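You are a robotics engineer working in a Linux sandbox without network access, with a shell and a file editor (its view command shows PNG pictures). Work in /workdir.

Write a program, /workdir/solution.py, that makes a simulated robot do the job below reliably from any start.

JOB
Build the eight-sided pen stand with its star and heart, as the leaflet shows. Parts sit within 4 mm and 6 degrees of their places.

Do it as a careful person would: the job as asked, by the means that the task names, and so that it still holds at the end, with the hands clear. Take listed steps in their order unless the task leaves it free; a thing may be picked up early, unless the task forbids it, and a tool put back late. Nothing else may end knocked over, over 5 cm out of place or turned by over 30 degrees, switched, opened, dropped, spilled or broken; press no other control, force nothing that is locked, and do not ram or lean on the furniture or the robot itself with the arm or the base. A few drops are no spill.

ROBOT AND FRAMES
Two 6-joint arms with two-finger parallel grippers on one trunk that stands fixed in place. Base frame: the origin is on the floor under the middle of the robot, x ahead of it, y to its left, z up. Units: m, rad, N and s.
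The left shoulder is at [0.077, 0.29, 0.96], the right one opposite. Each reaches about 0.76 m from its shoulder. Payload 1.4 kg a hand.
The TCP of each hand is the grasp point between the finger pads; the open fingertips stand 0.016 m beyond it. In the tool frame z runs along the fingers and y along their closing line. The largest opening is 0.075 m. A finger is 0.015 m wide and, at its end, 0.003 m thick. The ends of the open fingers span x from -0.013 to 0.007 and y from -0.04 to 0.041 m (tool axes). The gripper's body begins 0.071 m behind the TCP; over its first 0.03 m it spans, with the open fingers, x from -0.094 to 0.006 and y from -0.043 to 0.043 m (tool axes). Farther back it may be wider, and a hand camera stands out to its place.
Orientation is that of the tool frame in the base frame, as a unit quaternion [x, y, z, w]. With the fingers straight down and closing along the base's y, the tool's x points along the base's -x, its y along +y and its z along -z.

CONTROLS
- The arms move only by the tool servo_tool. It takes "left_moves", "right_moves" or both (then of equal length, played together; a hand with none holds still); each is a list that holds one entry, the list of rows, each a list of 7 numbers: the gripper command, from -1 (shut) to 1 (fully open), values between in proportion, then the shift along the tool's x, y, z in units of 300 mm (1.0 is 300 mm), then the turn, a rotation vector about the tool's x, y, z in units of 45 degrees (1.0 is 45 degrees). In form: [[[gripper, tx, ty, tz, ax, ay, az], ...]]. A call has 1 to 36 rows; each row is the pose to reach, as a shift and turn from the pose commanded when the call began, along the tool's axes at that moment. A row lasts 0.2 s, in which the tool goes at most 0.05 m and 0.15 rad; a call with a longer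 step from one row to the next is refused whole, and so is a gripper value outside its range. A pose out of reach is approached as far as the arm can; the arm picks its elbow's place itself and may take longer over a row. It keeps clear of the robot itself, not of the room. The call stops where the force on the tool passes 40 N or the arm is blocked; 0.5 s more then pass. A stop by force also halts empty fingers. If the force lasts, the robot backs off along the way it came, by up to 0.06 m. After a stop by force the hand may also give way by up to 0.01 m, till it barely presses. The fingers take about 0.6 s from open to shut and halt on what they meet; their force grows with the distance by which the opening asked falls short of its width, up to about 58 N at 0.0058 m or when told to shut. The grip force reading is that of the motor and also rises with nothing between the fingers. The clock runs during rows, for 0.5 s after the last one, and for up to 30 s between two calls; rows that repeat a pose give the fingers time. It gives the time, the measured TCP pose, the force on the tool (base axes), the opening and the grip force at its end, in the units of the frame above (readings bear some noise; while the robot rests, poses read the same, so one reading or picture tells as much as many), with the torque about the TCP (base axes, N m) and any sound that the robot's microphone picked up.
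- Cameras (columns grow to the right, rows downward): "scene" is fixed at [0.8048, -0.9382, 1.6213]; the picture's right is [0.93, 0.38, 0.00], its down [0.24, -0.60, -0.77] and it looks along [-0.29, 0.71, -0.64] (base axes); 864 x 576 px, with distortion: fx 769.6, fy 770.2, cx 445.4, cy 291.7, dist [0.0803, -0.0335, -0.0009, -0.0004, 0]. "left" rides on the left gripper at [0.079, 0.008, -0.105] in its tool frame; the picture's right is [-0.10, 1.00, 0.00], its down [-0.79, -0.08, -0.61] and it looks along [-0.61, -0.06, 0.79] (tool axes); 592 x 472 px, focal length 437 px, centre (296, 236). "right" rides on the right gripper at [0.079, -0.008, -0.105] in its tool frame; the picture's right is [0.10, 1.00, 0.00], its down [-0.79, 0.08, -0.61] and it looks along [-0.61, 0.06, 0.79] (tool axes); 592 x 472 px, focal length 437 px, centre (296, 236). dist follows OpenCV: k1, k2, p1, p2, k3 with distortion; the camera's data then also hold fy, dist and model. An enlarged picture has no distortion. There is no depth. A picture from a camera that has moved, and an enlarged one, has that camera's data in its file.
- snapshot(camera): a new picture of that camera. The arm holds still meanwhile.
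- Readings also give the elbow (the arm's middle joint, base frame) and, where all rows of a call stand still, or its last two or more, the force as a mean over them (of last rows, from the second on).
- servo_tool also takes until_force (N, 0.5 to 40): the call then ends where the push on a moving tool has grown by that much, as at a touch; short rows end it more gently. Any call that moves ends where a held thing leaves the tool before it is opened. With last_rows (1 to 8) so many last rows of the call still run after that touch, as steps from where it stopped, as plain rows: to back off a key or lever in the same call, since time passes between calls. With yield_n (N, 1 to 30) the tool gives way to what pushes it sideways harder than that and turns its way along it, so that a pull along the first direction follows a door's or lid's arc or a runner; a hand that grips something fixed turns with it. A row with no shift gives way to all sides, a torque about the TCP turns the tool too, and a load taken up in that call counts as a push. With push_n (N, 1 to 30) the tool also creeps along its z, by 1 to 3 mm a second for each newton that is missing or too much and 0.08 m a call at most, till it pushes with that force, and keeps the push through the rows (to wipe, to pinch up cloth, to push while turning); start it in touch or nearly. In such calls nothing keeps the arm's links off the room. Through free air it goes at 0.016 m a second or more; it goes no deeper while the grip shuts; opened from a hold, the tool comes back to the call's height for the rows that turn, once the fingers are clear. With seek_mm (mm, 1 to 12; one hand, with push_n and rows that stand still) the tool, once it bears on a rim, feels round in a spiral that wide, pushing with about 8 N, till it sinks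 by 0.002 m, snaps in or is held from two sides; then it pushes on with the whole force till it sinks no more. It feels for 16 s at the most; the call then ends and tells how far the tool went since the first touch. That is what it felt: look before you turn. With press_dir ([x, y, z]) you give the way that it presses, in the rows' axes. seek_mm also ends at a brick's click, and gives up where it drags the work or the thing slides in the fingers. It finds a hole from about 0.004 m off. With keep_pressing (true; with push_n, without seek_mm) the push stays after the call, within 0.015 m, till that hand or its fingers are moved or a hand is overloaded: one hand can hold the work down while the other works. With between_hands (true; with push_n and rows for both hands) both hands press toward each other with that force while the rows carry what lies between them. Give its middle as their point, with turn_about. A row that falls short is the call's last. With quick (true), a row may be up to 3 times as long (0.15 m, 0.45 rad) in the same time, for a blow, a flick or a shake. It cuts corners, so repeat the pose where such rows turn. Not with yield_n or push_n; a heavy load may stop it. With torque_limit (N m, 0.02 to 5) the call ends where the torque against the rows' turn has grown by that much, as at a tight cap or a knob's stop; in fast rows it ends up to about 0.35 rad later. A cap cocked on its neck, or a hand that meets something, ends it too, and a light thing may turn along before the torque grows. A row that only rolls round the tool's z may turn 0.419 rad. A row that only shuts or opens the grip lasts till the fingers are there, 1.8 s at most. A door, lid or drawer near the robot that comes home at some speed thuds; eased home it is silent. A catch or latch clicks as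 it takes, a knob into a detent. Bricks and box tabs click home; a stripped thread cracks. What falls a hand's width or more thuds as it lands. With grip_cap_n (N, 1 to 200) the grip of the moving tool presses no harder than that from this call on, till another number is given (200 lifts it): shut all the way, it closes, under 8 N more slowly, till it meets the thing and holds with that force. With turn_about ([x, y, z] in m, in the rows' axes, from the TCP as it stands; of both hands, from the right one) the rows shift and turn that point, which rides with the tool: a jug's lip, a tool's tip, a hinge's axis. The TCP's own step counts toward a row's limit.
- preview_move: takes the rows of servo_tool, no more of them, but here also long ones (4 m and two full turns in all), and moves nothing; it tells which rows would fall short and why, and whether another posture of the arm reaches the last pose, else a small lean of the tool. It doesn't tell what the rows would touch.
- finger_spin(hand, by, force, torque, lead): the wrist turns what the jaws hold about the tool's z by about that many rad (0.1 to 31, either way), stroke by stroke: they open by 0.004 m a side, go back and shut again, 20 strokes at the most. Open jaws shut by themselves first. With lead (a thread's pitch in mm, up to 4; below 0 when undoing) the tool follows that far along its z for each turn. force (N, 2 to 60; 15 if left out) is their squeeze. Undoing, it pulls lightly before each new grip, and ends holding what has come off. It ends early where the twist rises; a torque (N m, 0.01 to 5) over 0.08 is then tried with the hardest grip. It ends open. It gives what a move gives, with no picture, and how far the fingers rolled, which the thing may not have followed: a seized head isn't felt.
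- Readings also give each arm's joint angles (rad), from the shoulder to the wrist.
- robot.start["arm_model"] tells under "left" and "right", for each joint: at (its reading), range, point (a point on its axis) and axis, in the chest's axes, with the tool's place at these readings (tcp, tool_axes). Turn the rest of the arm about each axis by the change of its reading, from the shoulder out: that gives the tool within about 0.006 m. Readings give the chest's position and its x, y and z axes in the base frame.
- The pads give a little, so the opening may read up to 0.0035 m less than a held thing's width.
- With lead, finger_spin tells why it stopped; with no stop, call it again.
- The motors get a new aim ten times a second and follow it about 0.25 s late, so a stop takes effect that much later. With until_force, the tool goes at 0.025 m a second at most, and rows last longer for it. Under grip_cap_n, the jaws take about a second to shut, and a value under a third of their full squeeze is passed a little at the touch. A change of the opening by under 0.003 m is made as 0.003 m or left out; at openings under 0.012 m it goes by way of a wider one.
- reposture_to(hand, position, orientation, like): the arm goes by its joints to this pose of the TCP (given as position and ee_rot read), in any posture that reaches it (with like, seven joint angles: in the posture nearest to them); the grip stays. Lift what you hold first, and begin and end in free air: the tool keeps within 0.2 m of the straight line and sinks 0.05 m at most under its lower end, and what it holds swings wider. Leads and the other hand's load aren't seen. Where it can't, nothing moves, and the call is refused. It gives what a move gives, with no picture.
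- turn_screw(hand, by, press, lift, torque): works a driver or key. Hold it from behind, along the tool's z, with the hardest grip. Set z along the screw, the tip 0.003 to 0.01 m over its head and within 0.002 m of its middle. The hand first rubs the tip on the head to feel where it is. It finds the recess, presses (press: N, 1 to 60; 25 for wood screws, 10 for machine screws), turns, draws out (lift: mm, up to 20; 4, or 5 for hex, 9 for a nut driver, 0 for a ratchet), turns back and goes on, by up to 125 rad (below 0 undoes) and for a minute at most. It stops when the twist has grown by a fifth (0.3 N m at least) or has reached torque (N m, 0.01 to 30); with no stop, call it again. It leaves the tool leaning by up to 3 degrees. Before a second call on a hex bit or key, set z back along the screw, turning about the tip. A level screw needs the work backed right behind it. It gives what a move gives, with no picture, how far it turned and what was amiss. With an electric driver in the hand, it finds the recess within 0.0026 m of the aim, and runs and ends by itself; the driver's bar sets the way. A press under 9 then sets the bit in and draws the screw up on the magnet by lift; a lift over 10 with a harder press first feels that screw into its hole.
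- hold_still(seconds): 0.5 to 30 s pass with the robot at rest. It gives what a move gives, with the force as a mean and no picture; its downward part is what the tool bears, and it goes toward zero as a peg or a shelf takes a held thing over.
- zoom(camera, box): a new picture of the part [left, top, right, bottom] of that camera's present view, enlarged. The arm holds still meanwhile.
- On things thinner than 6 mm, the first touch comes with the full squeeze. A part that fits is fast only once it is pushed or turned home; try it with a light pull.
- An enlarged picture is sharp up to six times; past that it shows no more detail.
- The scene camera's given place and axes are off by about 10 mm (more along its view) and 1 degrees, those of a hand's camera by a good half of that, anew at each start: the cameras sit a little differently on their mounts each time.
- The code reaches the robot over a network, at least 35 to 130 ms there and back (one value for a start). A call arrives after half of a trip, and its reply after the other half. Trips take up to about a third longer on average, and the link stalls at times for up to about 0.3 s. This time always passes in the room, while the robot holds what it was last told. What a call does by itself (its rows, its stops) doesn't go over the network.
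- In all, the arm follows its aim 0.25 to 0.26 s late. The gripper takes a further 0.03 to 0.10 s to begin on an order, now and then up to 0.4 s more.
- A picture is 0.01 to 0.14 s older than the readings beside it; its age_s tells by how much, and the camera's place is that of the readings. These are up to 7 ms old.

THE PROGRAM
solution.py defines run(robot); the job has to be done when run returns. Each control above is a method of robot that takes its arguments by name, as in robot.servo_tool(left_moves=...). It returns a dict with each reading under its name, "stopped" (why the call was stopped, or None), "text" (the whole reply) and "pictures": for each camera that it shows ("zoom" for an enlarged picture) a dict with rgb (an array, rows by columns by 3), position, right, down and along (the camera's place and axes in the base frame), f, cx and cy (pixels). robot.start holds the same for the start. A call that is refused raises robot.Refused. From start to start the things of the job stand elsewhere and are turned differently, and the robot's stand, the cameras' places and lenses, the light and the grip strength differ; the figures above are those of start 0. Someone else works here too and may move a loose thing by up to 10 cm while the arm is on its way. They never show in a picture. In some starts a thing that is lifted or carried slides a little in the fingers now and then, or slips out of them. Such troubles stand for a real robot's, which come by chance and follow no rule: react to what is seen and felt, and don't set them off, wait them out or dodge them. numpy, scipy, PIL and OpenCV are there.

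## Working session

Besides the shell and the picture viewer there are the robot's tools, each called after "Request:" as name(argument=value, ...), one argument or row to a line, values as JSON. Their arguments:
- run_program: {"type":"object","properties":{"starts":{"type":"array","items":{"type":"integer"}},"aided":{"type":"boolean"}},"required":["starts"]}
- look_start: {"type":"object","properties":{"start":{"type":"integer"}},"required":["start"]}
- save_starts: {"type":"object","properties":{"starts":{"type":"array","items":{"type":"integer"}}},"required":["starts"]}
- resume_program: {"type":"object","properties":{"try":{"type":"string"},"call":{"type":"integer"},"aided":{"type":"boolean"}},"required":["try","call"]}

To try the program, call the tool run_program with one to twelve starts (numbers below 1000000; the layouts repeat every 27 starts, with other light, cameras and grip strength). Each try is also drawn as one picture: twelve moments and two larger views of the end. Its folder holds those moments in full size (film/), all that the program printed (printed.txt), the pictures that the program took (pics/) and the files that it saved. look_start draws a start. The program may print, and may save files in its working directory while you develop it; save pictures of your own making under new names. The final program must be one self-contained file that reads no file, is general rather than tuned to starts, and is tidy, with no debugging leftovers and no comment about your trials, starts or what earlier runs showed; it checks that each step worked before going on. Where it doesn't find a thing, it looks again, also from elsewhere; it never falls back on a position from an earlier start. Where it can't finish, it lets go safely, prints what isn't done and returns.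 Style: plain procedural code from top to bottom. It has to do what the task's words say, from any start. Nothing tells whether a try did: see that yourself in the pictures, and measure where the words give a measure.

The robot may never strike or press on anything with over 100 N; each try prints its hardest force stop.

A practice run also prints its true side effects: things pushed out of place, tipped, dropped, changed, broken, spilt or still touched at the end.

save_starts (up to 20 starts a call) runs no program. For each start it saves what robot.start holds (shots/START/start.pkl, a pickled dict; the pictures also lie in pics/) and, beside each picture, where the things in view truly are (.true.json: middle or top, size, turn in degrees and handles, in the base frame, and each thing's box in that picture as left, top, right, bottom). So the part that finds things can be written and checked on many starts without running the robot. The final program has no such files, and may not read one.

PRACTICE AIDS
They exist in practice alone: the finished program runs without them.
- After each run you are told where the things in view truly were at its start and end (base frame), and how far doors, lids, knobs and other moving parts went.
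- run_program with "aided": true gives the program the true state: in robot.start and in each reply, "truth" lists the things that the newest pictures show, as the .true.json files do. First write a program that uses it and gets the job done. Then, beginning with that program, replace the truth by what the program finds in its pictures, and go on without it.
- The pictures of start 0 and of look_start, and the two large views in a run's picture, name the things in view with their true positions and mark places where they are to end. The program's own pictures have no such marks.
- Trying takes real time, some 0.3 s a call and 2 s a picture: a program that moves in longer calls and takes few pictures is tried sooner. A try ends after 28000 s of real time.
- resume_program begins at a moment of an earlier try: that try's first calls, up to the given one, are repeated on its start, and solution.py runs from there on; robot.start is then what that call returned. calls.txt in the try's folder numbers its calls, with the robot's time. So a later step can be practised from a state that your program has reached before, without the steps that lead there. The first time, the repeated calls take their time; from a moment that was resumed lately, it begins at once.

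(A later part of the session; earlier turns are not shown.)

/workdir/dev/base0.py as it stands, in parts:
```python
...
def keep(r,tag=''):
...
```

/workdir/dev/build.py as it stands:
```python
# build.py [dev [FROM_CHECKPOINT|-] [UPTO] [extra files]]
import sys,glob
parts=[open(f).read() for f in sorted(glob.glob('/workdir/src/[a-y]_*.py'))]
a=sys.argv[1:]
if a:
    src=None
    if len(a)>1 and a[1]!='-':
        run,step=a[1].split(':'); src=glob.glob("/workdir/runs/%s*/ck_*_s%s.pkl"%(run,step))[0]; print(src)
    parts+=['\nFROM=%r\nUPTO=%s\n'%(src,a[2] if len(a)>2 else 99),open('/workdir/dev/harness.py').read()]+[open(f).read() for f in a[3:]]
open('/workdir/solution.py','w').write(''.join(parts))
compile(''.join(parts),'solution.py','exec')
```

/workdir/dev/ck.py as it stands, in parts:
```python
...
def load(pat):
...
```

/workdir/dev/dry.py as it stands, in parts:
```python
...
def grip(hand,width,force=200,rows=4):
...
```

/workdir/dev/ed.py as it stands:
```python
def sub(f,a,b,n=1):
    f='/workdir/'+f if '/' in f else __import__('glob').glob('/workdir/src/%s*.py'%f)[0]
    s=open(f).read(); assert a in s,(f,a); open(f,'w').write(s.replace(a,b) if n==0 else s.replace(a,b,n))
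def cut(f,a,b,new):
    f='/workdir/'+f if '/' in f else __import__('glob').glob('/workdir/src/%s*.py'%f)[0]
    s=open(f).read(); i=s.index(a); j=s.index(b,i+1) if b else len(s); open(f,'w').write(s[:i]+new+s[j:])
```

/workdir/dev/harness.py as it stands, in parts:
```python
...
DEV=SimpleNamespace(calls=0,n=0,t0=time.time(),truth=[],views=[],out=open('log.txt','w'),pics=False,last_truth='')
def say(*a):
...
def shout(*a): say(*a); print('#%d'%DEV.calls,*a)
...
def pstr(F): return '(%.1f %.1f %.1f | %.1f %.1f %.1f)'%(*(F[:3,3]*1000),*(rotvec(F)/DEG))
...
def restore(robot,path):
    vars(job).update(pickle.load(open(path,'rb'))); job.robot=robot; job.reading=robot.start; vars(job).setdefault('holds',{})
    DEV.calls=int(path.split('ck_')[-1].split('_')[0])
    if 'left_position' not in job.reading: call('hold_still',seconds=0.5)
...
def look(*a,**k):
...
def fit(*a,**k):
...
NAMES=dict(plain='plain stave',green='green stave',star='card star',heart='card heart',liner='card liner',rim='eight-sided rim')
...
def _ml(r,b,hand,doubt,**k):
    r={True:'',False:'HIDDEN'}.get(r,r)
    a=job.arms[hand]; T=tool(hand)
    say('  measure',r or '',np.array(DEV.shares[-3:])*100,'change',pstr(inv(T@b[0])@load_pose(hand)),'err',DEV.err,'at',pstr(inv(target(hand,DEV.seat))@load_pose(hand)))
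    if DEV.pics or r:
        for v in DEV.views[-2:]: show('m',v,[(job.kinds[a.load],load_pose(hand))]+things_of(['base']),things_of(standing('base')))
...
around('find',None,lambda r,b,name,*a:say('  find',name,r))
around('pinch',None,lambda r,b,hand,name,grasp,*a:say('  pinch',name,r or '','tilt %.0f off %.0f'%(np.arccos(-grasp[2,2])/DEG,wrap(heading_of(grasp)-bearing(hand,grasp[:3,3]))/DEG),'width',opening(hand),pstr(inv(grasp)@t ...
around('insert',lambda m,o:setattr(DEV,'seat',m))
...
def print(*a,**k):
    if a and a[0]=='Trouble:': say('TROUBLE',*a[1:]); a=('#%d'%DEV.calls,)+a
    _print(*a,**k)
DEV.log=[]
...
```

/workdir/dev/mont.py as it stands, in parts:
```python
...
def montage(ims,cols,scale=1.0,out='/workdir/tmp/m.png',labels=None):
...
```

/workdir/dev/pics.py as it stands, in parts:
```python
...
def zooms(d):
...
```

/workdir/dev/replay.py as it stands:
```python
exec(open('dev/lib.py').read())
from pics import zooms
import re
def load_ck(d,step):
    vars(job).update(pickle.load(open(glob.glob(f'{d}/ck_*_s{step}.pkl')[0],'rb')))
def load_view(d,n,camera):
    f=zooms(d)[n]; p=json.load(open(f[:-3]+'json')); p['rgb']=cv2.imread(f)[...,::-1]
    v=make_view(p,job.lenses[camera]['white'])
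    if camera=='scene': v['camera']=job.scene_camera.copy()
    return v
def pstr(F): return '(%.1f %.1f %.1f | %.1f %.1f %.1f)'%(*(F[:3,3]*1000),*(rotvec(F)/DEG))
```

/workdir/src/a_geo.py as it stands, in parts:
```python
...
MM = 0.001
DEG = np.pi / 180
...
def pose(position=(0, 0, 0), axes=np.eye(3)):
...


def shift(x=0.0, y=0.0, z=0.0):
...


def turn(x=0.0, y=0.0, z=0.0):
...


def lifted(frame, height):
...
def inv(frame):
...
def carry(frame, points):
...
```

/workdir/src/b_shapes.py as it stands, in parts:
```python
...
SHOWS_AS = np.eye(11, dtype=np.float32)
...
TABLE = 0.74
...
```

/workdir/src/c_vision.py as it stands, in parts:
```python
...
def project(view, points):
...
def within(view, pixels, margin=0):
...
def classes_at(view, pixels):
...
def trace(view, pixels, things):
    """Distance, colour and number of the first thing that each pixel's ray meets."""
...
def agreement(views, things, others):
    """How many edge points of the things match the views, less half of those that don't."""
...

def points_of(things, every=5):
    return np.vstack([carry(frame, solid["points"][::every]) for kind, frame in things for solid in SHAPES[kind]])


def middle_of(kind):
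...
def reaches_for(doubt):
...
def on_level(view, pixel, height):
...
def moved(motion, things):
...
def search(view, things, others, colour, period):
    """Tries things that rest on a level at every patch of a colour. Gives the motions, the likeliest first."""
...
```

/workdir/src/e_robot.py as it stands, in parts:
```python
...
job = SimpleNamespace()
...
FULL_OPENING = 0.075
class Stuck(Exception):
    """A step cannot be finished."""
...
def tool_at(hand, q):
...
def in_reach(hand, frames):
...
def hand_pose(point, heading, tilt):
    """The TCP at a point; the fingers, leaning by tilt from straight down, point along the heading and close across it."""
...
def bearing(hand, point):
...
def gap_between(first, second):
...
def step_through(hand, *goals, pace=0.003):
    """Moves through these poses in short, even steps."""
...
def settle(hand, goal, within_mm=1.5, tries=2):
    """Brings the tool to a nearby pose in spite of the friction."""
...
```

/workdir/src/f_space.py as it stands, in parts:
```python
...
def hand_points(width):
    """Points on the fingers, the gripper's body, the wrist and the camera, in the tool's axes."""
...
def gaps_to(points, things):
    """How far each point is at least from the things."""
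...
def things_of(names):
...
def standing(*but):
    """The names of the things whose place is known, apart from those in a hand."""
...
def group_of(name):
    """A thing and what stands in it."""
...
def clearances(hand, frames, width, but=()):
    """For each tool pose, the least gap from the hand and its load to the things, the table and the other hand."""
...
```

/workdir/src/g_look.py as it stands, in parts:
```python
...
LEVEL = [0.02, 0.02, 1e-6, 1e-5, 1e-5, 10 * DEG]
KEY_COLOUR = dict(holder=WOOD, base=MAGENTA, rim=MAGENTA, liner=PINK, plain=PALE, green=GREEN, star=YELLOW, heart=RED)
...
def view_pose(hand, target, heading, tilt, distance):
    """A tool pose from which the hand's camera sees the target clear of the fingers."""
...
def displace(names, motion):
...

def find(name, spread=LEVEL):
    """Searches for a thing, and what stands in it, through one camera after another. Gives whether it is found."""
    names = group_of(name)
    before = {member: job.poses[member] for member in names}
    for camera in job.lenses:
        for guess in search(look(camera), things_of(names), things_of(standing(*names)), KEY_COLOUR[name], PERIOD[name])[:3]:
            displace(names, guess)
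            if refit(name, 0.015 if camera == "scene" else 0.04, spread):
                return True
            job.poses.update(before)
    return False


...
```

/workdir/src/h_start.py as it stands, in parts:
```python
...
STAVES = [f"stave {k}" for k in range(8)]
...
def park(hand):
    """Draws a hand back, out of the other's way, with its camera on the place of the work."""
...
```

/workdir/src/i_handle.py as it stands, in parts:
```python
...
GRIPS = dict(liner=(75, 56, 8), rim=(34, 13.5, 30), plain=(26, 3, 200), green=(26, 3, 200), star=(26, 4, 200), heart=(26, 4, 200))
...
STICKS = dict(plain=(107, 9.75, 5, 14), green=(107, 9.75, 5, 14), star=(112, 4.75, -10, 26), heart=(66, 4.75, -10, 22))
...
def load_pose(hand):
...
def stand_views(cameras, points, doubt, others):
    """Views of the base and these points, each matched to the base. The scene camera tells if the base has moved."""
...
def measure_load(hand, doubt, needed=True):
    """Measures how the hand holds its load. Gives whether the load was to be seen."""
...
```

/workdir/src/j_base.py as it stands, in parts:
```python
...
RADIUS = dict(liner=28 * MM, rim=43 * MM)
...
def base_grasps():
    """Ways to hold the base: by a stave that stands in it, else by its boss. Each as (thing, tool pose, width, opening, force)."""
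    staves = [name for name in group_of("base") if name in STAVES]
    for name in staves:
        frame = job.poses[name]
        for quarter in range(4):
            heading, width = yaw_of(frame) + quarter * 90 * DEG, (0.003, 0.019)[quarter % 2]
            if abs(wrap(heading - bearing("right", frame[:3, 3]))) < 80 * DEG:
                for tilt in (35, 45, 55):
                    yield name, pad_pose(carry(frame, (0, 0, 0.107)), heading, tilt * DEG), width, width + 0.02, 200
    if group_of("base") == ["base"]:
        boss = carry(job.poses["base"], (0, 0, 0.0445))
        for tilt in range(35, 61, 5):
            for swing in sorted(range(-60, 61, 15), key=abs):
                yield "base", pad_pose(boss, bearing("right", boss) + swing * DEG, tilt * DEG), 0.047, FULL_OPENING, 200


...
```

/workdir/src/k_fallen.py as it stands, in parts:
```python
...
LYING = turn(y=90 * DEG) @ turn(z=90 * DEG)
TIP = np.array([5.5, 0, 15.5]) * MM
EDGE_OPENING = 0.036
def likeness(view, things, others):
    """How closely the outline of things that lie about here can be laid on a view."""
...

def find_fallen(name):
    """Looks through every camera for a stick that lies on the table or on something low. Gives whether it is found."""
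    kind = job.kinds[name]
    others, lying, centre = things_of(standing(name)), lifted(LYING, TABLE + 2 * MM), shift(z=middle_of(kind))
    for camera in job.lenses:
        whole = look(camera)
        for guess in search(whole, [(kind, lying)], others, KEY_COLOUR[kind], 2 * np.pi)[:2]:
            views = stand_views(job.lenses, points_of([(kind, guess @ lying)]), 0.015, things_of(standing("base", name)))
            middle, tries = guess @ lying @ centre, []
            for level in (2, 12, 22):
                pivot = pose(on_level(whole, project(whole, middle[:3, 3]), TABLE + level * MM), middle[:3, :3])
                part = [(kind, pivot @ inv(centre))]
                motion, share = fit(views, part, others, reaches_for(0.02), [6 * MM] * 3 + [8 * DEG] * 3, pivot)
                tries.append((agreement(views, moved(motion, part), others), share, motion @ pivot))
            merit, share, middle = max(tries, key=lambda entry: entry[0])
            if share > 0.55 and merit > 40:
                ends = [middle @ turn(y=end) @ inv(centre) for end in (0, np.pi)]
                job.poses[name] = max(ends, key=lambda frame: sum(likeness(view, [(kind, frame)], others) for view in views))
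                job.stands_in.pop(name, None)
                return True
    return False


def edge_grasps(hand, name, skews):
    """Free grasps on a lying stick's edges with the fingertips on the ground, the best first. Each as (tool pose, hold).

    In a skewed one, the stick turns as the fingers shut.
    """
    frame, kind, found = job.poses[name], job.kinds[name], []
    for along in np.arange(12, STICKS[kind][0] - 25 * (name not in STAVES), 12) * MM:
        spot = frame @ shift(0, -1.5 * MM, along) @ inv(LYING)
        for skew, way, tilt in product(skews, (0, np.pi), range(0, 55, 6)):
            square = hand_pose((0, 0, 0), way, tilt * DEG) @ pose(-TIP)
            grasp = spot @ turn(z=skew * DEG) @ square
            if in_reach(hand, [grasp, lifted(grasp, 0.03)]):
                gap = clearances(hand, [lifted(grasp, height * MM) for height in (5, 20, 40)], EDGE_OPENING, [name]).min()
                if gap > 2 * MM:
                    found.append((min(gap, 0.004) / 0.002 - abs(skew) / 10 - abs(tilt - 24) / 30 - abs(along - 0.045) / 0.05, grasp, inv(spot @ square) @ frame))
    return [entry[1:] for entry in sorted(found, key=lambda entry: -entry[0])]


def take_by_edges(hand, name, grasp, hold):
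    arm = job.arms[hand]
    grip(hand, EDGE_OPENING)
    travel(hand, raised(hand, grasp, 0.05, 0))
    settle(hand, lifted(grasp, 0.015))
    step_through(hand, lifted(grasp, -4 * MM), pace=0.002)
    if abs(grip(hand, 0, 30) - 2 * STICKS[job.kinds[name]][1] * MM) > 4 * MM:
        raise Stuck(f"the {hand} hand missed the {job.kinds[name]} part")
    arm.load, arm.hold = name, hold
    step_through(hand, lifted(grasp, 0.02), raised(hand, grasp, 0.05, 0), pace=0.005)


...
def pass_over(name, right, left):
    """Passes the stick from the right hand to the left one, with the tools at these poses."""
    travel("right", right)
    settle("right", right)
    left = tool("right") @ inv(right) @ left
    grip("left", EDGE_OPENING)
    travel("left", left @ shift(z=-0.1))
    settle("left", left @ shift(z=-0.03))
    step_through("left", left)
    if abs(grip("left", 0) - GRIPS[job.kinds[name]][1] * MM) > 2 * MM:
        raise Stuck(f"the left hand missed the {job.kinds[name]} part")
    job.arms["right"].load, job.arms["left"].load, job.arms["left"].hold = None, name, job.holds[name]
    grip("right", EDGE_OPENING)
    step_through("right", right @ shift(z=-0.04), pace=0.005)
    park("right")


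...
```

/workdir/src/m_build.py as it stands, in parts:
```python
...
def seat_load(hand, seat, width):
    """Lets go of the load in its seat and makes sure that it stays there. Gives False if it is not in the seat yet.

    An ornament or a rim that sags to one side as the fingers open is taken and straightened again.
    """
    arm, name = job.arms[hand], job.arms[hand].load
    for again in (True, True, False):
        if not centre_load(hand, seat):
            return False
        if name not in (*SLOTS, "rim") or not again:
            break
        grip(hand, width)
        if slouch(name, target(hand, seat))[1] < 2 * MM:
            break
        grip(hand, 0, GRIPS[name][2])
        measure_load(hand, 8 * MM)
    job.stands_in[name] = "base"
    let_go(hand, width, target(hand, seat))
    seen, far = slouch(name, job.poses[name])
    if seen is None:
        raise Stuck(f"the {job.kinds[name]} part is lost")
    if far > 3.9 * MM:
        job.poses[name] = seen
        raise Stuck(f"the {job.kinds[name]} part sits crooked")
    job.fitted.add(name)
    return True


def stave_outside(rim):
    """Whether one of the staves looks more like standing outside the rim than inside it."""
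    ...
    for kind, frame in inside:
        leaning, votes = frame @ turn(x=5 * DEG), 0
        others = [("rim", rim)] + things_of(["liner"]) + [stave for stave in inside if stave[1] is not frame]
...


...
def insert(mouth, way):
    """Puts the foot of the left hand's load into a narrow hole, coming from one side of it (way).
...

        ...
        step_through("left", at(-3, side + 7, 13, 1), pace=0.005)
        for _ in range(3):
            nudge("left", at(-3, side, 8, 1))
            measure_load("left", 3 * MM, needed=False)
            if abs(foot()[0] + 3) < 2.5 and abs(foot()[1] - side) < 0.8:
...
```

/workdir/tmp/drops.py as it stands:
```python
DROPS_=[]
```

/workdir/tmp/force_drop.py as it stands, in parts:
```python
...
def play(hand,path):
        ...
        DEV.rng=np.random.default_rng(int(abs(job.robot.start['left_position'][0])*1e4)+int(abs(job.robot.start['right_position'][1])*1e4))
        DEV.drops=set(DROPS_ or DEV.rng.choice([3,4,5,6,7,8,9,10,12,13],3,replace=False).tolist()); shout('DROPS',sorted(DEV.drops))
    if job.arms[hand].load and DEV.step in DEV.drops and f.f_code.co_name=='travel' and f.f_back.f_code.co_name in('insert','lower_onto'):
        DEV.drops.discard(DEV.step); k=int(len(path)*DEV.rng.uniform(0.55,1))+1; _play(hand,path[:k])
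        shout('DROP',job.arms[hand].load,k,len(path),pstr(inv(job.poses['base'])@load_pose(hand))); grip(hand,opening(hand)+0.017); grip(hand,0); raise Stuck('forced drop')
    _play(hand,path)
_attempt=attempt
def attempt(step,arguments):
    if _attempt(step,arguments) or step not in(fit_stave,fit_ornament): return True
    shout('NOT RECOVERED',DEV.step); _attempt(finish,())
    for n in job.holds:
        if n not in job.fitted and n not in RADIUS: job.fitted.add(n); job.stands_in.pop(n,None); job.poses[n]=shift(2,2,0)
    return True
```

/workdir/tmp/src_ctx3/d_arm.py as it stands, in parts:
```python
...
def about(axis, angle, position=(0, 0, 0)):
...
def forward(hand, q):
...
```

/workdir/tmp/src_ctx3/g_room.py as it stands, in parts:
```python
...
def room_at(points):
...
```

```bash
cd /workdir && grep -h "pinch base" runs/036*/log.txt runs/033*/log.txt | cut -c1-110; awk '$1=="#44"||$1=="#43"||$1=="#42"||$1=="#48"||$1=="#47"||$1=="#49"' runs/036_start84/log.txt | cut -c1-120; cat > tmp/mm.py <<'EOF'
import sys,cv2,glob
sys.path.insert(0,'dev'); from pics import zooms; from mont import montage
ims=[];labs=[]
for a in sys.argv[3:]:
    d,r=a.split(':'); Z=zooms('runs/'+d); lo,hi=(map(int,r.split('-')) if '-' in r else (int(r),int(r)))
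    for c in Z:
        if lo<=c<=hi: ims.append(cv2.imread(Z[c])); labs.append(d[-2:]+':%d'%c)
montage(ims,int(sys.argv[1]),float(sys.argv[2]),labels=labs)
EOF
python3 tmp/mm.py 4 0.55 036_start90:444-447 036_start96:133-136 036_start82:323-325
```

```text
#63   pinch base  tilt 35 off 0 width 0.0477 (-1.1 0.8 1.4 | -0.2 -0.5 -0.0)
#45   pinch base STUCK tilt 35 off 0 width 0.0575 (0.4 0.9 2.2 | 0.1 -0.6 -0.1)
#58   pinch base  tilt 35 off 0 width 0.0478 (0.1 0.1 0.7 | 0.1 -0.3 -0.1)
#64   pinch base  tilt 40 off -15 width 0.0466 (-1.1 0.1 -0.7 | 0.0 -0.1 0.2)
#61   pinch base  tilt 55 off 0 width 0.0468 (0.1 -0.0 -0.4 | -0.1 -0.1 -0.0)
#67   pinch base  tilt 40 off 61 width 0.0472 (-0.8 1.4 0.6 | -0.3 -0.5 0.2)
#80   pinch base  tilt 35 off 15 width 0.0475 (-0.4 1.7 -0.5 | -0.3 -0.2 0.1)
#62   pinch base  tilt 50 off -15 width 0.0472 (-0.8 -0.3 -0.0 | 0.0 -0.2 0.0)
#75   pinch base  tilt 35 off 0 width 0.0465 (-0.5 -0.5 0.5 | 0.2 -0.2 -0.0)
#63   pinch base  tilt 35 off 0 width 0.0478 (-2.8 0.8 -1.2 | 0.2 -0.6 0.1)
#45   pinch base  tilt 40 off 0 width 0.0476 (-1.4 -1.1 -0.3 | -0.2 -0.4 -0.0)
#47   pinch base  tilt 35 off 0 width 0.0469 (-1.7 -0.9 -0.5 | 0.1 -0.4 0.1)
#60   pinch base  tilt 35 off 0 width 0.0473 (-2.2 0.2 -0.6 | 0.1 -0.2 0.1)
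#47   pinch base  tilt 35 off 61 width 0.0466 (-0.8 0.1 -0.4 | 0.1 -0.2 0.1)
#63   pinch base  tilt 35 off 0 width 0.0475 (-1.6 -0.8 0.5 | 0.2 -0.5 0.2)
#43   pinch base STUCK tilt 35 off 0 width 0.075 (-14.5 0.6 -22.0 | 0.0 0.1 0.1)
#57   pinch base  tilt 35 off 0 width 0.0477 (0.2 0.4 -0.9 | 0.1 -0.1 0.2)
#45   pinch base  tilt 35 off 0 width 0.0476 (-1.8 -1.2 -0.4 | 0.0 -0.3 0.0)
#45   pinch base  tilt 55 off 61 width 0.0475 (-0.6 -0.6 1.3 | 0.1 -0.4 -0.3)
#62   pinch base  tilt 35 off 0 width 0.0479 (-0.9 -0.9 -1.1 | 0.1 -0.3 0.1)
#60   pinch base  tilt 55 off 0 width 0.0468 (-1.2 -0.5 0.2 | 0.3 -0.4 -0.1)
#66   pinch base STUCK tilt 35 off 61 width 0.0574 (-0.7 1.9 0.5 | -0.3 -0.2 0.1)
#79   pinch base STUCK tilt 35 off 61 width 0.0574 (0.5 1.0 0.1 | -0.3 -0.3 -0.2)
#92   pinch base  tilt 35 off 61 width 0.0468 (-1.1 1.4 -0.2 | -0.3 -0.1 0.3)
#105   pinch base  tilt 35 off 0 width 0.0478 (-1.4 -0.5 -1.0 | -0.1 -0.3 0.1)
#43   refit base True 0.94 (0.0 0.0 -0.0 | -0.0 0.0 0.0)
#49   refit base True 0.95 (0.1 -0.0 -0.0 | -0.0 0.0 0.0)
```

View /workdir/tmp/m.png

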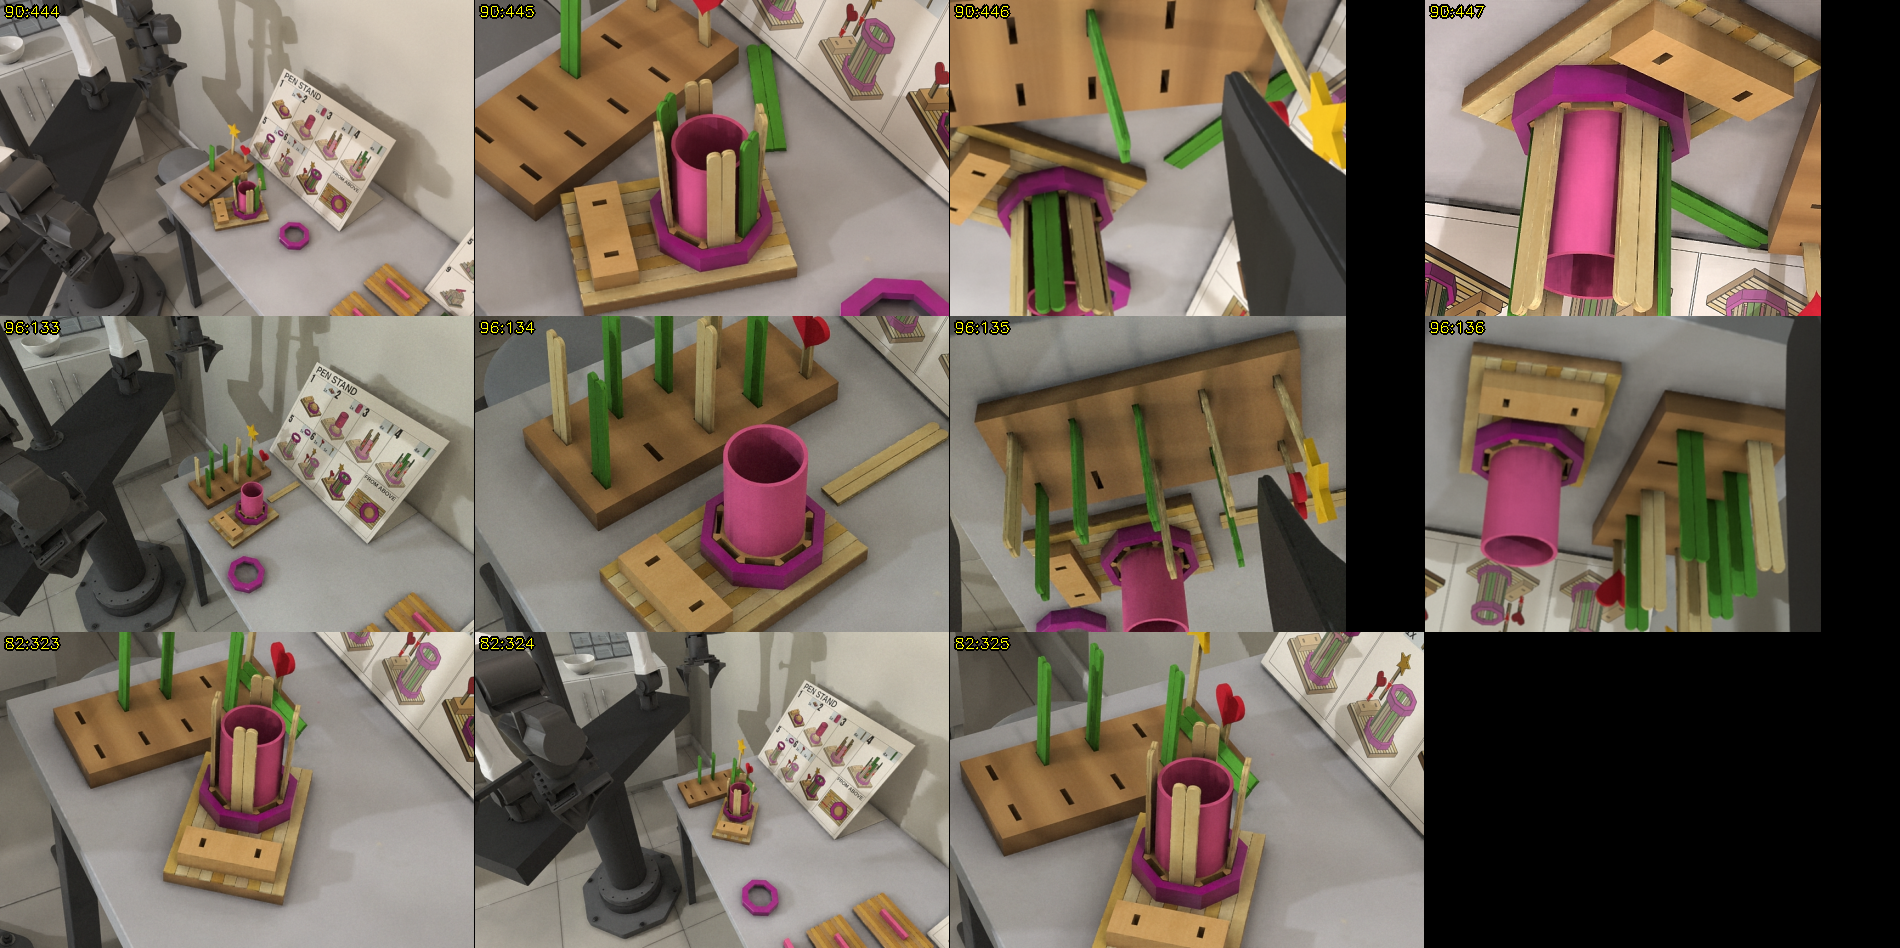

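```bash
cd /workdir && sed -n '170,262p' src/c_vision.py; cat src/g_room.py src/h_start.py; cat tmp/b.py
```

```text
def slide(view, things, others, reach):
    """The shift in pixels, up to reach, that lays the things' colours best over the picture, and its merit."""
    corners = project(view, points_of(things))
    low, high = np.maximum(corners.min(0), -reach), np.minimum(corners.max(0), view["size"] + reach)
    if (high - low).min() < 4:
        return np.zeros(2), 0.0
    cell = max(1.5, np.sqrt(np.prod(high - low)) / 70)
    low, high = low - 3 * cell, high + 3 * cell
    grid = np.stack(np.meshgrid(np.arange(low[0], high[0], cell), np.arange(low[1], high[1], cell)), -1)
    _, colour, owner = (x.reshape(grid.shape[:2]) for x in trace(view, grid.reshape(-1, 2), things + others))
    own = (owner >= 0) & (owner < len(things))
    count = int(reach / cell) + 1
    wide = np.stack(np.meshgrid(*(low[i] + cell * np.arange(-count, grid.shape[1 - i] + count) for i in (0, 1))), -1)
    seen, valid = classes_at(view, wide), within(view, wide)
    score, full = np.zeros((2 * count + 1, 2 * count + 1), np.float32), 1e-6
    for wanted in np.unique(colour[own]):
        mask = own & (colour == wanted)
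        unlike = (cv2.dilate(mask.astype(np.uint8), np.ones((7, 7))) > 0) & (SHOWS_AS[colour] @ SHOWS_AS[wanted] < 0.9)
        template = (mask - 0.6 * unlike * min(1, mask.sum() / max(unlike.sum(), 1))) / np.sqrt(mask.sum() + 30)
        shown = np.where(valid & (seen != DARK), SHOWS_AS[wanted, seen], 0.3)
        score += cv2.matchTemplate(shown.astype(np.float32), template.astype(np.float32), cv2.TM_CCORR)
        full += template[mask].sum()
    offsets = np.stack(np.meshgrid(*[np.arange(-count, count + 1) * cell] * 2), -1)
    best = np.unravel_index((score - 0.05 * full * np.square(offsets / reach).sum(-1)).argmax(), score.shape)
    return offsets[best], score[best] / full


def distance_to(view, things):
    return np.linalg.norm(np.mean([frame[:3, 3] for _, frame in things], 0) - view["camera"][:3, 3])


def reaches_for(doubt):
    return [r * MM for r in (12, 8, 6, 4, 3, 2, 1.2, 0.8) if r * MM <= max(doubt / 2.5, 3 * MM)]


def on_level(view, pixel, height):
    ray, eye = rays_of(view, np.array([pixel]))[0], view["camera"][:3, 3]
    return eye + ray * (height - eye[2]) / min(ray[2], -0.05)


def moved(motion, things):
    return [(kind, motion @ frame) for kind, frame in things]


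def slide_level(view, things, others, doubt):
    """The level shift, up to doubt (m), that lays the things best over the picture, and its merit."""
    offset, merit = slide(view, things, others, doubt * view["f"] / distance_to(view, things))
    middle = things[0][1][:3, 3]
    return pose(on_level(view, project(view, middle) + offset, middle[2]) - middle), merit


def aim_camera(view, things, others, doubt):
    """Corrects the view's camera, which may be off by doubt (m, at the things), so that the things match."""
    if doubt > 4 * MM:
        x, y = slide(view, things, others, doubt * view["f"] / distance_to(view, things))[0] / view["f"]
        view["camera"] = view["camera"] @ turn(y, -x, 0)
    motion, share = fit([view], things, others, reaches_for(doubt), [doubt] * 3 + [min(doubt / 0.3, 4 * DEG)] * 3)
    view["camera"] = inv(motion) @ view["camera"]
    return share


def patches_of(view, colour, span, others):
    """The pixels round which a colour, as far as the other things don't explain it, is densest over a span (m)."""
    shown = SHOWS_AS[colour, view["classes"]]
    rows, columns = np.nonzero(shown)
    _, expected, owner = trace(view, np.c_[columns, rows], others)
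    shown[rows, columns] *= (owner < 0) | ((expected == WOOD) & (SHOWS_AS[WOOD, view["classes"][rows, columns]] < 1))
    blur = span * view["f"] / 6
    density = cv2.GaussianBlur(shown, (0, 0), blur)
    while density.max() > 0.1:
        pixel = np.unravel_index(density.argmax(), density.shape)[::-1]
        cv2.circle(density, [int(x) for x in pixel], int(4 * blur), 0, -1)
        yield pixel


def search(view, things, others, colour, period):
    """Tries things that rest on a level at every patch of a colour. Gives the motions, the likeliest first."""
    own = np.vstack([carry(frame, solid["points"]) for kind, frame in things for solid in SHAPES[kind]
                     if solid["colour"] == colour])
    middle, span = own.mean(0), np.ptp(own, axis=0)[:2].max()
    tries = []
    for pixel in patches_of(view, colour, min(span, 0.09), others):
        spot = on_level(view, pixel, middle[2])
        if spot[0] < 0.2 or np.hypot(*spot[:2]) > 0.9:
            continue
        turns = []
        for angle in np.arange(0, period, min(15 * DEG, 0.03 / span)):
            motion = pose(spot) @ turn(z=angle) @ pose(-middle)
            step, merit = slide_level(view, moved(motion, things), others, max(0.4 * span, 0.05))
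            turns.append((merit, step @ motion))
        tries.append(max(turns, key=lambda entry: entry[0]))
    return [motion for merit, motion in sorted(tries, key=lambda entry: -entry[0]) if merit > 0.3]


# ---------------------------------------------------------------- the free part of the table

CELL = 4 * MM
MAP_CORNER, MAP_SIZE = np.array([0.0, -0.7]), (275, 300)


def map_table(view, things):
    """For each cell of the table's level, how far it lies from all that is neither bare table nor one of the things."""
    cells = MAP_CORNER + CELL * np.moveaxis(np.indices(MAP_SIZE), 0, -1)
    pixels = project(view, np.dstack([cells, np.full(MAP_SIZE, TABLE)])).astype(np.float32)
    shade = cv2.GaussianBlur(np.log(view["rgb"] + 0.05), (0, 0), 1.0)
    change = np.sqrt(sum(cv2.Sobel(shade, -1, *way, scale=1 / 8) ** 2 for way in ((1, 0), (0, 1)))).max(2)
    border = cv2.dilate(((change > 0.02) | (view["classes"] != OTHER)).astype(np.uint8), np.ones((3, 3)))
    plain = (cv2.remap(border, pixels[..., 0], pixels[..., 1], cv2.INTER_NEAREST) == 0) & within(view, pixels)
    _, patches = cv2.connectedComponents(cv2.morphologyEx(plain.astype(np.uint8), cv2.MORPH_OPEN, np.ones((3, 3))), connectivity=4)
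    covered = (trace(view, pixels.reshape(-1, 2), things)[2] >= 0).reshape(MAP_SIZE).astype(np.uint8)
    spanned = np.zeros(MAP_SIZE, np.uint8)
    cv2.fillConvexPoly(spanned, cv2.convexHull(((hull_points(things)[:, :2] - MAP_CORNER) / CELL).astype(np.int32)[:, ::-1].copy()), 1)
    bare = np.isin(patches, patches[(spanned > 0) & (patches > 0)])
    free = cv2.morphologyEx((bare | (covered > 0) | (spanned > 0)).astype(np.uint8), cv2.MORPH_CLOSE, np.ones((7, 7)))
    return cv2.distanceTransform(free, cv2.DIST_L2, 5) * CELL


def room_at(points):
    cells = np.clip(np.rint((np.asarray(points)[..., :2] - MAP_CORNER) / CELL).astype(int), 0, np.array(MAP_SIZE) - 1)
    return job.room[cells[..., 0], cells[..., 1]]


# ---------------------------------------------------------------- getting ready

STAVES = [f"stave {k}" for k in range(8)]


def begin(robot):
    job.robot, job.reading = robot, robot.start
    job.arms, job.lenses, job.poses, job.kinds, job.stands_in, job.holds = {}, {}, {}, {}, {}, {}
    job.fitted = set()
    job.focus = np.array([0.55, -0.1, TABLE])
    for camera in ("scene", "left", "right"):
        picture = robot.start["pictures"][camera]
        white = white_of(picture["rgb"])
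        view = make_view(picture, white)
        job.lenses[camera] = dict(white=white, f=view["f"], centre=view["centre"], size=view["size"])
        if camera == "scene":
            job.scene_camera = view["camera"]
        else:
            job.arms[camera] = SimpleNamespace(
                aim=joints(camera), sent=joints(camera), grip=1.0, sag=np.zeros(6), errors=np.zeros(len(ERROR_SPREAD)),
                load=None, hold=None, mount=inv(read_tool(camera)) @ view["camera"], sightings=[], tips=None)


def park(hand):
    """Draws a hand back, out of the other's way, with its camera on the place of the work."""
    arm = job.arms[hand]
    spot = shoulder(hand) + 0.26 * turn(z=-18 * DEG)[:3, 0] + 0.04 * UP
    goal = hand_pose(spot, np.arctan2(*(job.focus - spot)[1::-1]), 15 * DEG)
    if gap_between(tool_at(hand, arm.aim), goal)[0] > 0.02:
        travel(hand, goal)
    if not arm.load and opening(hand) < 0.07:
        grip(hand, FULL_OPENING)


def find_holder():
    """Finds the holder, and by it corrects the scene camera and tells the plain staves from the green ones."""
    names = ["holder", "star", "heart"] + STAVES
    for name, (kind, frame) in zip(names, full_holder(shift(z=TABLE))):
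        job.kinds[name], job.poses[name] = kind, frame
    job.stands_in = {name: "holder" for name in names[1:]}
    if not find("holder", [0.02, 0.02, 0.01, 1 * DEG, 1 * DEG, 10 * DEG]):
        raise Stuck("the holder is not to be seen")
    seen = job.poses["holder"]
    levelling = about(2, yaw_of(seen), (*seen[:2, 3], TABLE)) @ inv(seen)
    job.scene_camera = levelling @ job.scene_camera
    displace(names, levelling)
    view = look("scene", points_of(things_of(names)), 0.01)
    aim_camera(view, things_of(names), [], 0.015)
    job.scene_camera = view["camera"]
    upper_half = np.outer(np.arange(70, 110, 4) * MM, UP)
    greenness = [np.mean(classes_at(view, project(view, carry(job.poses[name], upper_half))) == GREEN) for name in STAVES]
    for rank, k in enumerate(np.argsort(greenness)):
        job.kinds[STAVES[k]] = "plain" if rank < 4 else "green"


def survey():
    job.poses.clear()
    park("right")
    park("left")
    find_holder()
    for name in ("liner", "base", "rim"):
        job.kinds[name], job.poses[name] = name, shift(z=TABLE)
        if not find(name):
            raise Stuck(f"the {name} is not to be seen")
    job.room = map_table(look("scene"), things_of(standing()))
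    choose_work_place()
    for hand in ("left", "right"):
        learn_arm(hand, ["holder", "base", "liner"] + group_of("holder")[1:])
        park(hand)
exec(open('dev/lib.py').read())
import multiprocessing as mp
def one(s):
    st=pickle.load(open(f'shots/{s}/start.pkl','rb')); pic=st['pictures']['scene']; TT=true_things(truth_of(s)); T=dict(TT)
    v=make_view(pic,white_of(pic['rgb'])); aim_camera(v,TT,[],0.05); out=[]
    known=[]
    for n in ('holder','liner','base','rim'):
        t0=time.time(); th=full_holder(shift(z=TABLE)) if n=='holder' else [(n,shift(z=TABLE))]
        r=search(v,th,known,KEY_COLOUR[n],PERIOD[n])
        ok=[i for i,m in enumerate(r) if np.linalg.norm(((m@th[0][1])-T[n])[:3,3])<0.015 and abs(wrap(yaw_of(m)-yaw_of(T[n]),PERIOD[n]))<12*DEG]
        out.append('%s %s/%d %.0fs'%(n,ok[:1],len(r),time.time()-t0)); known+=full_holder(T[n]) if n=='holder' else [(n,T[n])]
    return s,out
for r in mp.Pool(4).map(one,range(20)): print(*r)
```

```bash
cd /workdir && cat > tmp/t.py <<'EOF'
exec(open('dev/replay.py').read())
d='runs/036_start90'; load_ck(d,9)
L=pickle.load(open(d+'/log.pkl','rb'))
job.reading={}
def setq(hand,q):
    T=forward(hand,q); job.reading[hand+'_position']=T[:3,3]; job.reading[hand+'_ee_rot']=Rotation.from_matrix(T[:3,:3]).as_quat(); job.reading[hand+'_width']=0.036
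setq('right',job.arms['right'].sent)
for e in L:
    if 449<=e['n']<=453:
        T=tool_at(e['hand'],e['q']); A=tool_at(e['hand'],e['aim']); P=carry(T,hand_points(0.036))
        g=gaps_to(P,things_of(['holder','star','heart']))
        print(e['n'],e['hand'],e['by'][-2:],'tip',(carry(T,TIP)*1000).round(1),'aim',(carry(A,TIP)*1000).round(1),e['F'],'gap %.1f'%(g.min()*1000),(hand_points(0.036)[g.argmin()]*1000).round())
EOF
python3 tmp/t.py; python3 - <<'EOF'
import cv2,glob,sys
sys.path.insert(0,'/workdir/dev'); from mont import montage
fs=sorted(glob.glob('/workdir/runs/036_start93/film/*')); print(len(fs),fs[-3:])
montage([cv2.imread(f) for f in fs[-2:]],2,1.0)
EOF
```

```text
449 left ['play', 'play'] tip [631.8 122.6 797.5] aim [626.9 125.5 790.3] [-7.6 -0.3  0. ] gap 14.0 [  6. -41. -44.]
450 left ['take_by_edges', 'settle'] tip [624.3 123.9 757.7] aim [626.9 125.5 790.3] [-2.8 -0.3 -0.1] gap 2.8 [  7. -43. -85.]
451 left ['take_by_edges', 'settle'] tip [625.  122.5 756.7] aim [624.3 123.9 757.7] [ 3.9 -0.1  0.9] gap 2.1 [  7. -43. -85.]
452 left ['play', 'play'] tip [627.5 123.9 752. ] aim [626.9 125.5 736.3] [-1.9 -3.4  6.9] gap 0.9 [  7. -43. -85.]
453 left ['take_by_edges', 'grip'] tip [625.4 122.2 746.6] aim [626.9 125.5 736.3] [-3.5 -2.2  6.1] gap -2.4 [  7. -43. -85.]
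12 ['/workdir/runs/036_start93/film/09_400s.png', '/workdir/runs/036_start93/film/10_523s.png', '/workdir/runs/036_start93/film/11_625s.png']
```

View /workdir/tmp/m.png

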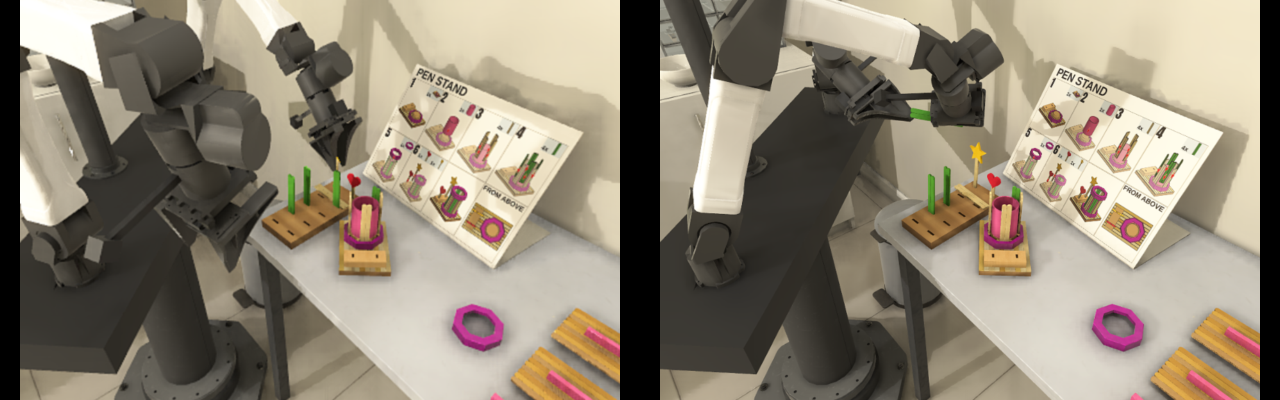

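```bash
cd /workdir && cat > tmp/e.py <<'EOF'
exec(open('dev/ed.py').read())
sub('j_','(0, 0, 0.0445))','(0, 0, 0.046))')
sub('c_','''def points_of(things''','''def gain(view, points, things, instead):
    """How much better, on average, some things explain the colours at these points than others would instead."""
    pixels = project(view, points)
    first, second = (SHOWS_AS[trace(view, pixels, guess)[1], classes_at(view, pixels)] for guess in (things, instead))
    return np.mean((first - second) * within(view, pixels))


def points_of(things''')
cut('m_','''        leaning, votes = frame''','''    return False


def lower_onto''','''        leaning = frame @ turn(x=5 * DEG)
        others = [("rim", rim)] + things_of(["liner"]) + [stave for stave in inside if stave[1] is not frame]
        points = np.r_[carry(frame, top), carry(leaning, top)]
        if sum(gain(view, points, [(kind, leaning)] + others, [(kind, frame)] + others) for view in views) > 0.29:
            return True
''')
sub('g_','''def find(name, spread=LEVEL):
    """Searches for a thing, and what stands in it, through one camera after another. Gives whether it is found."""''','''def outlooks():
    """Gives each camera as it stands, then brings the left one over the table, if that hand is free."""
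    yield from job.lenses
    target = job.focus + (0.06, 0.03, 0)
    for swing in (0, -45):
        goals = [view_pose("left", target, bearing("left", target) + swing * DEG, tilt * DEG, 0.35) for tilt in range(0, 41, 5)]
        goals = [goal for goal in goals if in_reach("left", [goal]) and clearances("left", [goal], FULL_OPENING)[0] > 0.045]
        if goals and not job.arms["left"].load:
            travel("left", goals[0])
            yield "left"


def find(name, spread=LEVEL):
    """Searches for a thing, and what stands in it, from one outlook after another. Gives whether it is found."""''')
sub('g_','''    for camera in job.lenses:
        for guess in search(look''','''    for camera in outlooks():
        for guess in search(look''')
cut('k_','def find_fallen','def edge_grasps','''def match_fallen(views, kind, middle, others):
    """Fits a stick to the views, near this pose of its middle at the table's level or above. Gives its pose, or None."""
    centre, tries = shift(z=middle_of(kind)), []
    for level, slope in ((2, 0), (12, 0), (22, 0), (14, 14), (14, -14)):
        spot = on_level(views[0], project(views[0], middle[:3, 3]), TABLE + level * MM)
        pivot = pose(spot, middle[:3, :3]) @ turn(x=slope * DEG)
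        part = [(kind, pivot @ inv(centre))]
        motion, share = fit(views, part, others, reaches_for(0.02), [6 * MM] * 3 + [8 * DEG] * 3, pivot)
        tries.append((agreement(views, moved(motion, part), others), share, motion @ pivot))
    merit, share, middle = max(tries, key=lambda entry: entry[0])
    ends = [middle @ turn(y=end) @ inv(centre) for end in (0, np.pi)]
    frame = max(ends, key=lambda end: sum(likeness(view, [(kind, end)], others) for view in views))
    inner = carry(frame, points_of([(kind, np.eye(4))]) * (0.5, 0, 0.95))
    stands_out = max(gain(view, inner, [(kind, frame)] + others, others) for view in views) > 0.2
    return frame if share > 0.55 and merit > 40 and stands_out else None


def find_fallen(name):
    """Searches for a stick that lies on the table or on something low. Gives whether it is found."""
    kind = job.kinds[name]
    others, lying = things_of(standing(name)), lifted(LYING, TABLE + 2 * MM)
    for camera in outlooks():
        for guess in search(look(camera), [(kind, lying)], others, KEY_COLOUR[kind], 2 * np.pi)[:3]:
            cameras = sorted(job.lenses, key=lambda other: other != camera)
            views = stand_views(cameras, points_of([(kind, guess @ lying)]), 0.015, things_of(standing("base", name)))
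            frame = match_fallen(views, kind, guess @ lying @ shift(z=middle_of(kind)), others)
            if frame is not None:
                job.poses[name] = frame
                job.stands_in.pop(name, None)
                return True
    return False


''')
cut('k_','def edge_grasps','def take_by_edges','''def edge_grasps(hand, name, skews):
    """Free grasps on a lying stick's edges with the fingertips on the ground, the best first. Each as (tool pose, hold).

    In a skewed one, the stick turns as the fingers shut. Those like one that has missed are left out.
    """
    frame, kind, found = job.poses[name], job.kinds[name], []
    body = np.array([point for point in hand_points(EDGE_OPENING) if point[2] < -0.03])
    for along in np.arange(12, STICKS[kind][0] - 25 * (name not in STAVES), 12) * MM:
        spot = frame @ shift(0, -1.5 * MM, along) @ inv(LYING)
        for skew, way, tilt in product(skews, (0, np.pi), range(0, 55, 6)):
            square = hand_pose((0, 0, 0), way, tilt * DEG) @ pose(-TIP)
            grasp = spot @ turn(z=skew * DEG) @ square
            fresh = all(np.hypot(*np.divide(gap_between(grasp, missed), (0.02, 15 * DEG))) > 1 for missed in job.misses)
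            if fresh and in_reach(hand, [grasp, lifted(grasp, 0.03)]):
                gap = min(clearances(hand, [lifted(grasp, height * MM) for height in (5, 20, 40)], EDGE_OPENING, [name]).min(),
                          gaps_to(carry(grasp, body), things_of(standing(name))).min() - 3 * MM)
                cost = abs(skew) / 10 + abs(tilt - 24) / 30 + abs(along - 0.045) / 0.05 - min(gap, 0.005) / 0.002
                if gap > 2 * MM:
                    found.append((cost, grasp, inv(spot @ square) @ frame))
    return [entry[1:] for entry in sorted(found, key=lambda entry: entry[0])]


''')
sub('k_','''> 4 * MM:
        raise Stuck(f"the {hand} hand missed''','''> 4 * MM:
        job.misses.append(grasp)
        raise Stuck(f"the {hand} hand missed''')
sub('h_','''    job.fitted = set()''','''    job.fitted, job.misses = set(), []''')
sub('dev/harness.py',"vars(job).setdefault('holds',{})","vars(job).setdefault('holds',{}); vars(job).setdefault('misses',[])")
cut('k_','''    travel("right", right)
    settle''','''    job.arms["right"].load, job.arms["left"].load''','''    left_on_stick = inv(right @ job.arms["right"].hold) @ left
    travel("right", right)
    settle("right", right)
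    measure_load("right", 8 * MM, needed=False)
    left = load_pose("right") @ left_on_stick
    grip("left", EDGE_OPENING)
    travel("left", left @ shift(z=-0.1))
    settle("left", left @ shift(z=-0.03))
    step_through("left", left)
    if abs(grip("left", 0) - GRIPS[job.kinds[name]][1] * MM) > 2 * MM:
        grip("left", EDGE_OPENING)
        step_through("left", left @ shift(z=-0.1), pace=0.006)
        raise Stuck(f"the left hand missed the {job.kinds[name]} part")
''')
sub('k_','''    for _ in range(3):
        for grasp, hold in edge_grasps("right"''','''    for _ in range(3):
        park("left")
        for grasp, hold in edge_grasps("right"''')
sub('dev/harness.py',"'at',pstr(inv(target(hand,DEV.seat))@load_pose(hand)))","'at',pstr(inv(target(hand,getattr(DEV,'seat',np.eye(4))))@load_pose(hand)))")
EOF
python3 tmp/e.py
cat > tmp/t.py <<'EOF'
exec(open('dev/replay.py').read())
def setq(hand,q):
    T=forward(hand,q); job.reading[hand+'_position']=T[:3,3]; job.reading[hand+'_ee_rot']=Rotation.from_matrix(T[:3,:3]).as_quat(); job.reading[hand+'_width']=0.075
for d,step,n,name in (('runs/036_start96',3,133,'stave 1'),('runs/036_start82',7,324,'stave 0'),('runs/036_start93',5,202,'stave 4'),('runs/036_start90',9,444,'stave 5')):
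    load_ck(d,step+1); job.misses=[]; keep=dict(job.poses); load_ck(d,step); job.misses=[]
    if d[-2:]!='96':
        displace(group_of('base'),keep['base']@inv(job.poses['base']))
    job.reading={}; job.stands_in.pop(name,None)
    for h in job.arms: setq(h,job.arms[h].sent)
    Z=zooms(d); n=[c for c in Z if c>=n and json.load(open(Z[c][:-3]+'json'))['f']<900][0]
    kind=job.kinds[name]; others, lying = things_of(standing(name)), lifted(LYING, TABLE + 2 * MM); v=load_view(d,n,'scene')
    for g in search(v,[(kind,lying)],others,KEY_COLOUR[kind],2*np.pi)[:4]:
        m=g@lying@shift(z=middle_of(kind)); F=match_fallen([v],kind,m,others); print(d[-2:],n,(m[:3,3]*1000).round(),m[:3,2].round(2),None if F is None else ((carry(F,(0,0,.057))*1000).round(),F[:3,2].round(2)))
    def travel(h,g): print('  view',pstr(g),'tilt %.0f'%(np.arccos(-g[2,2])/DEG))
    list(outlooks())
    if d[-2:]=='90':
        job.poses[name]=F if F is not None else g@lying
        job.poses[name]=about(2,np.arctan2(.977,-.214),(.6225,.146,.742))@LYING@shift(z=-.057)
        print([(h,sk,len(edge_grasps(h,name,sk))) for h in job.arms for sk in ((0,),(20,-20),(35,-35))])
EOF
python3 tmp/t.py
```

```text
96 133 [413. 123. 742.] [-0.87 -0.5   0.  ] None
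96 133 [608.  78. 742.] [0.71 0.71 0.  ] (array([606.,  76., 741.]), array([0.64, 0.77, 0.02]))
96 133 [605.  77. 742.] [-0.71 -0.71  0.  ] (array([608.,  66., 754.]), array([ 0.59,  0.8 , -0.08]))
96 133 [705. 404. 742.] [-0.26  0.97  0.  ] (array([708., 402., 739.]), array([-0.4 ,  0.92, -0.02]))
  view (482.6 55.0 934.1 | 40.5 155.3 -7.1) tilt 20
82 324 [451. 174. 742.] [ 0.26 -0.97  0.  ] None
82 324 [490. 142. 742.] [-0.71  0.71  0.  ] None
82 324 [332. 132. 742.] [ 0.26 -0.97  0.  ] None
  view (493.2 41.4 943.1 | 42.8 159.8 -5.6) tilt 15
93 202 [403. 108. 742.] [-0.97 -0.26  0.  ] None
93 202 [381.  38. 742.] [0.97 0.26 0.  ] None
93 202 [ 839. -342.  742.] [-0.71  0.71  0.  ] None
93 202 [404. 288. 742.] [0.26 0.97 0.  ] None
  view (463.7 25.7 934.4 | 46.1 153.9 -8.1) tilt 20
90 444 [622. 149. 742.] [-0.26  0.97  0.  ] (array([624., 129., 760.]), array([-0.21,  0.98, -0.03]))
  view (527.8 87.2 933.8 | 32.9 156.9 -5.8) tilt 20
[('left', (0,), 1), ('left', (20, -20), 5), ('left', (35, -35), 0), ('right', (0,), 0), ('right', (20, -20), 0), ('right', (35, -35), 0)]
```

```bash
cd /workdir && cat > tmp/e.py <<'EOF'
exec(open('dev/ed.py').read())
cut('g_','''    for swing in (0, -45):''','''def find(name''','''    goals = [view_pose("left", target, bearing("left", target), tilt * DEG, 0.35) for tilt in range(0, 41, 5)]
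    goals = [goal for goal in goals if in_reach("left", [goal]) and clearances("left", [goal], FULL_OPENING)[0] > 0.045]
    if goals and not job.arms["left"].load:
        travel("left", goals[0])
        yield "left"


''')
sub('k_','''        for guess in search(look(camera), [(kind, lying)], others, KEY_COLOUR[kind], 2 * np.pi)[:3]:
            cameras = sorted(job.lenses, key=lambda other: other != camera)
            views = stand_views(cameras, points_of([(kind, guess @ lying)]), 0.015, things_of(standing("base", name)))
            frame = match_fallen(views, kind, guess @ lying @ shift(z=middle_of(kind)), others)
''','''        guesses = [motion @ lying for motion in search(look(camera), [(kind, lying)], others, KEY_COLOUR[kind], 2 * np.pi)]
        for guess in [guess for guess in guesses if room_at(points_of([(kind, guess)])).max() > 0][:3]:
            cameras = sorted(job.lenses, key=lambda other: other != camera)
            views = stand_views(cameras, points_of([(kind, guess)]), 0.015, things_of(standing("base", name)))
            frame = match_fallen(views, kind, guess @ shift(z=middle_of(kind)), others)
''')
sub('tmp/force_drop.py','uniform(0.55,1)','uniform(0.85,1)')
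sub('tmp/force_drop.py','13],3,replace','13],4,replace')
sub('tmp/force_drop.py',"shout('DROP',","say('DROP',")
cut('tmp/force_drop.py','def attempt',None,'''def attempt(step,arguments):
    if _attempt(step,arguments): return True
    if step not in(fit_stave,fit_ornament): return False
    lost=[n for n in job.holds if n not in job.fitted and n not in RADIUS]; _attempt(finish,()); look('scene')
    seen=len([t for t in DEV.truth if t['name'] in NAMES.values() and t['centre'][2]>0.7]); gone=len([n for n in job.poses if job.poses[n][0,3]>1.5])
    shout('NOT RECOVERED',DEV.step,'on table',seen+gone)
    if seen+gone>=12 or not lost: return False
    for n in lost: job.fitted.add(n); job.stands_in.pop(n,None); job.poses[n]=shift(2,2,0)
    return True
''')
sub('dev/harness.py','''say('TROUBLE',*a[1:]); a=('#%d'%DEV.calls,)+a
''','''
        say('TROUBLE',*a[1:]); same=str(a[1])==getattr(DEV,'trouble','') or 'forced' in str(a[1]); DEV.trouble=str(a[1]); a=('#%d'%DEV.calls,)+a
        if same: return
''')
EOF
python3 tmp/e.py; python3 dev/build.py dev - 99 tmp/drops.py tmp/force_drop.py
```

```text
(no output)
```

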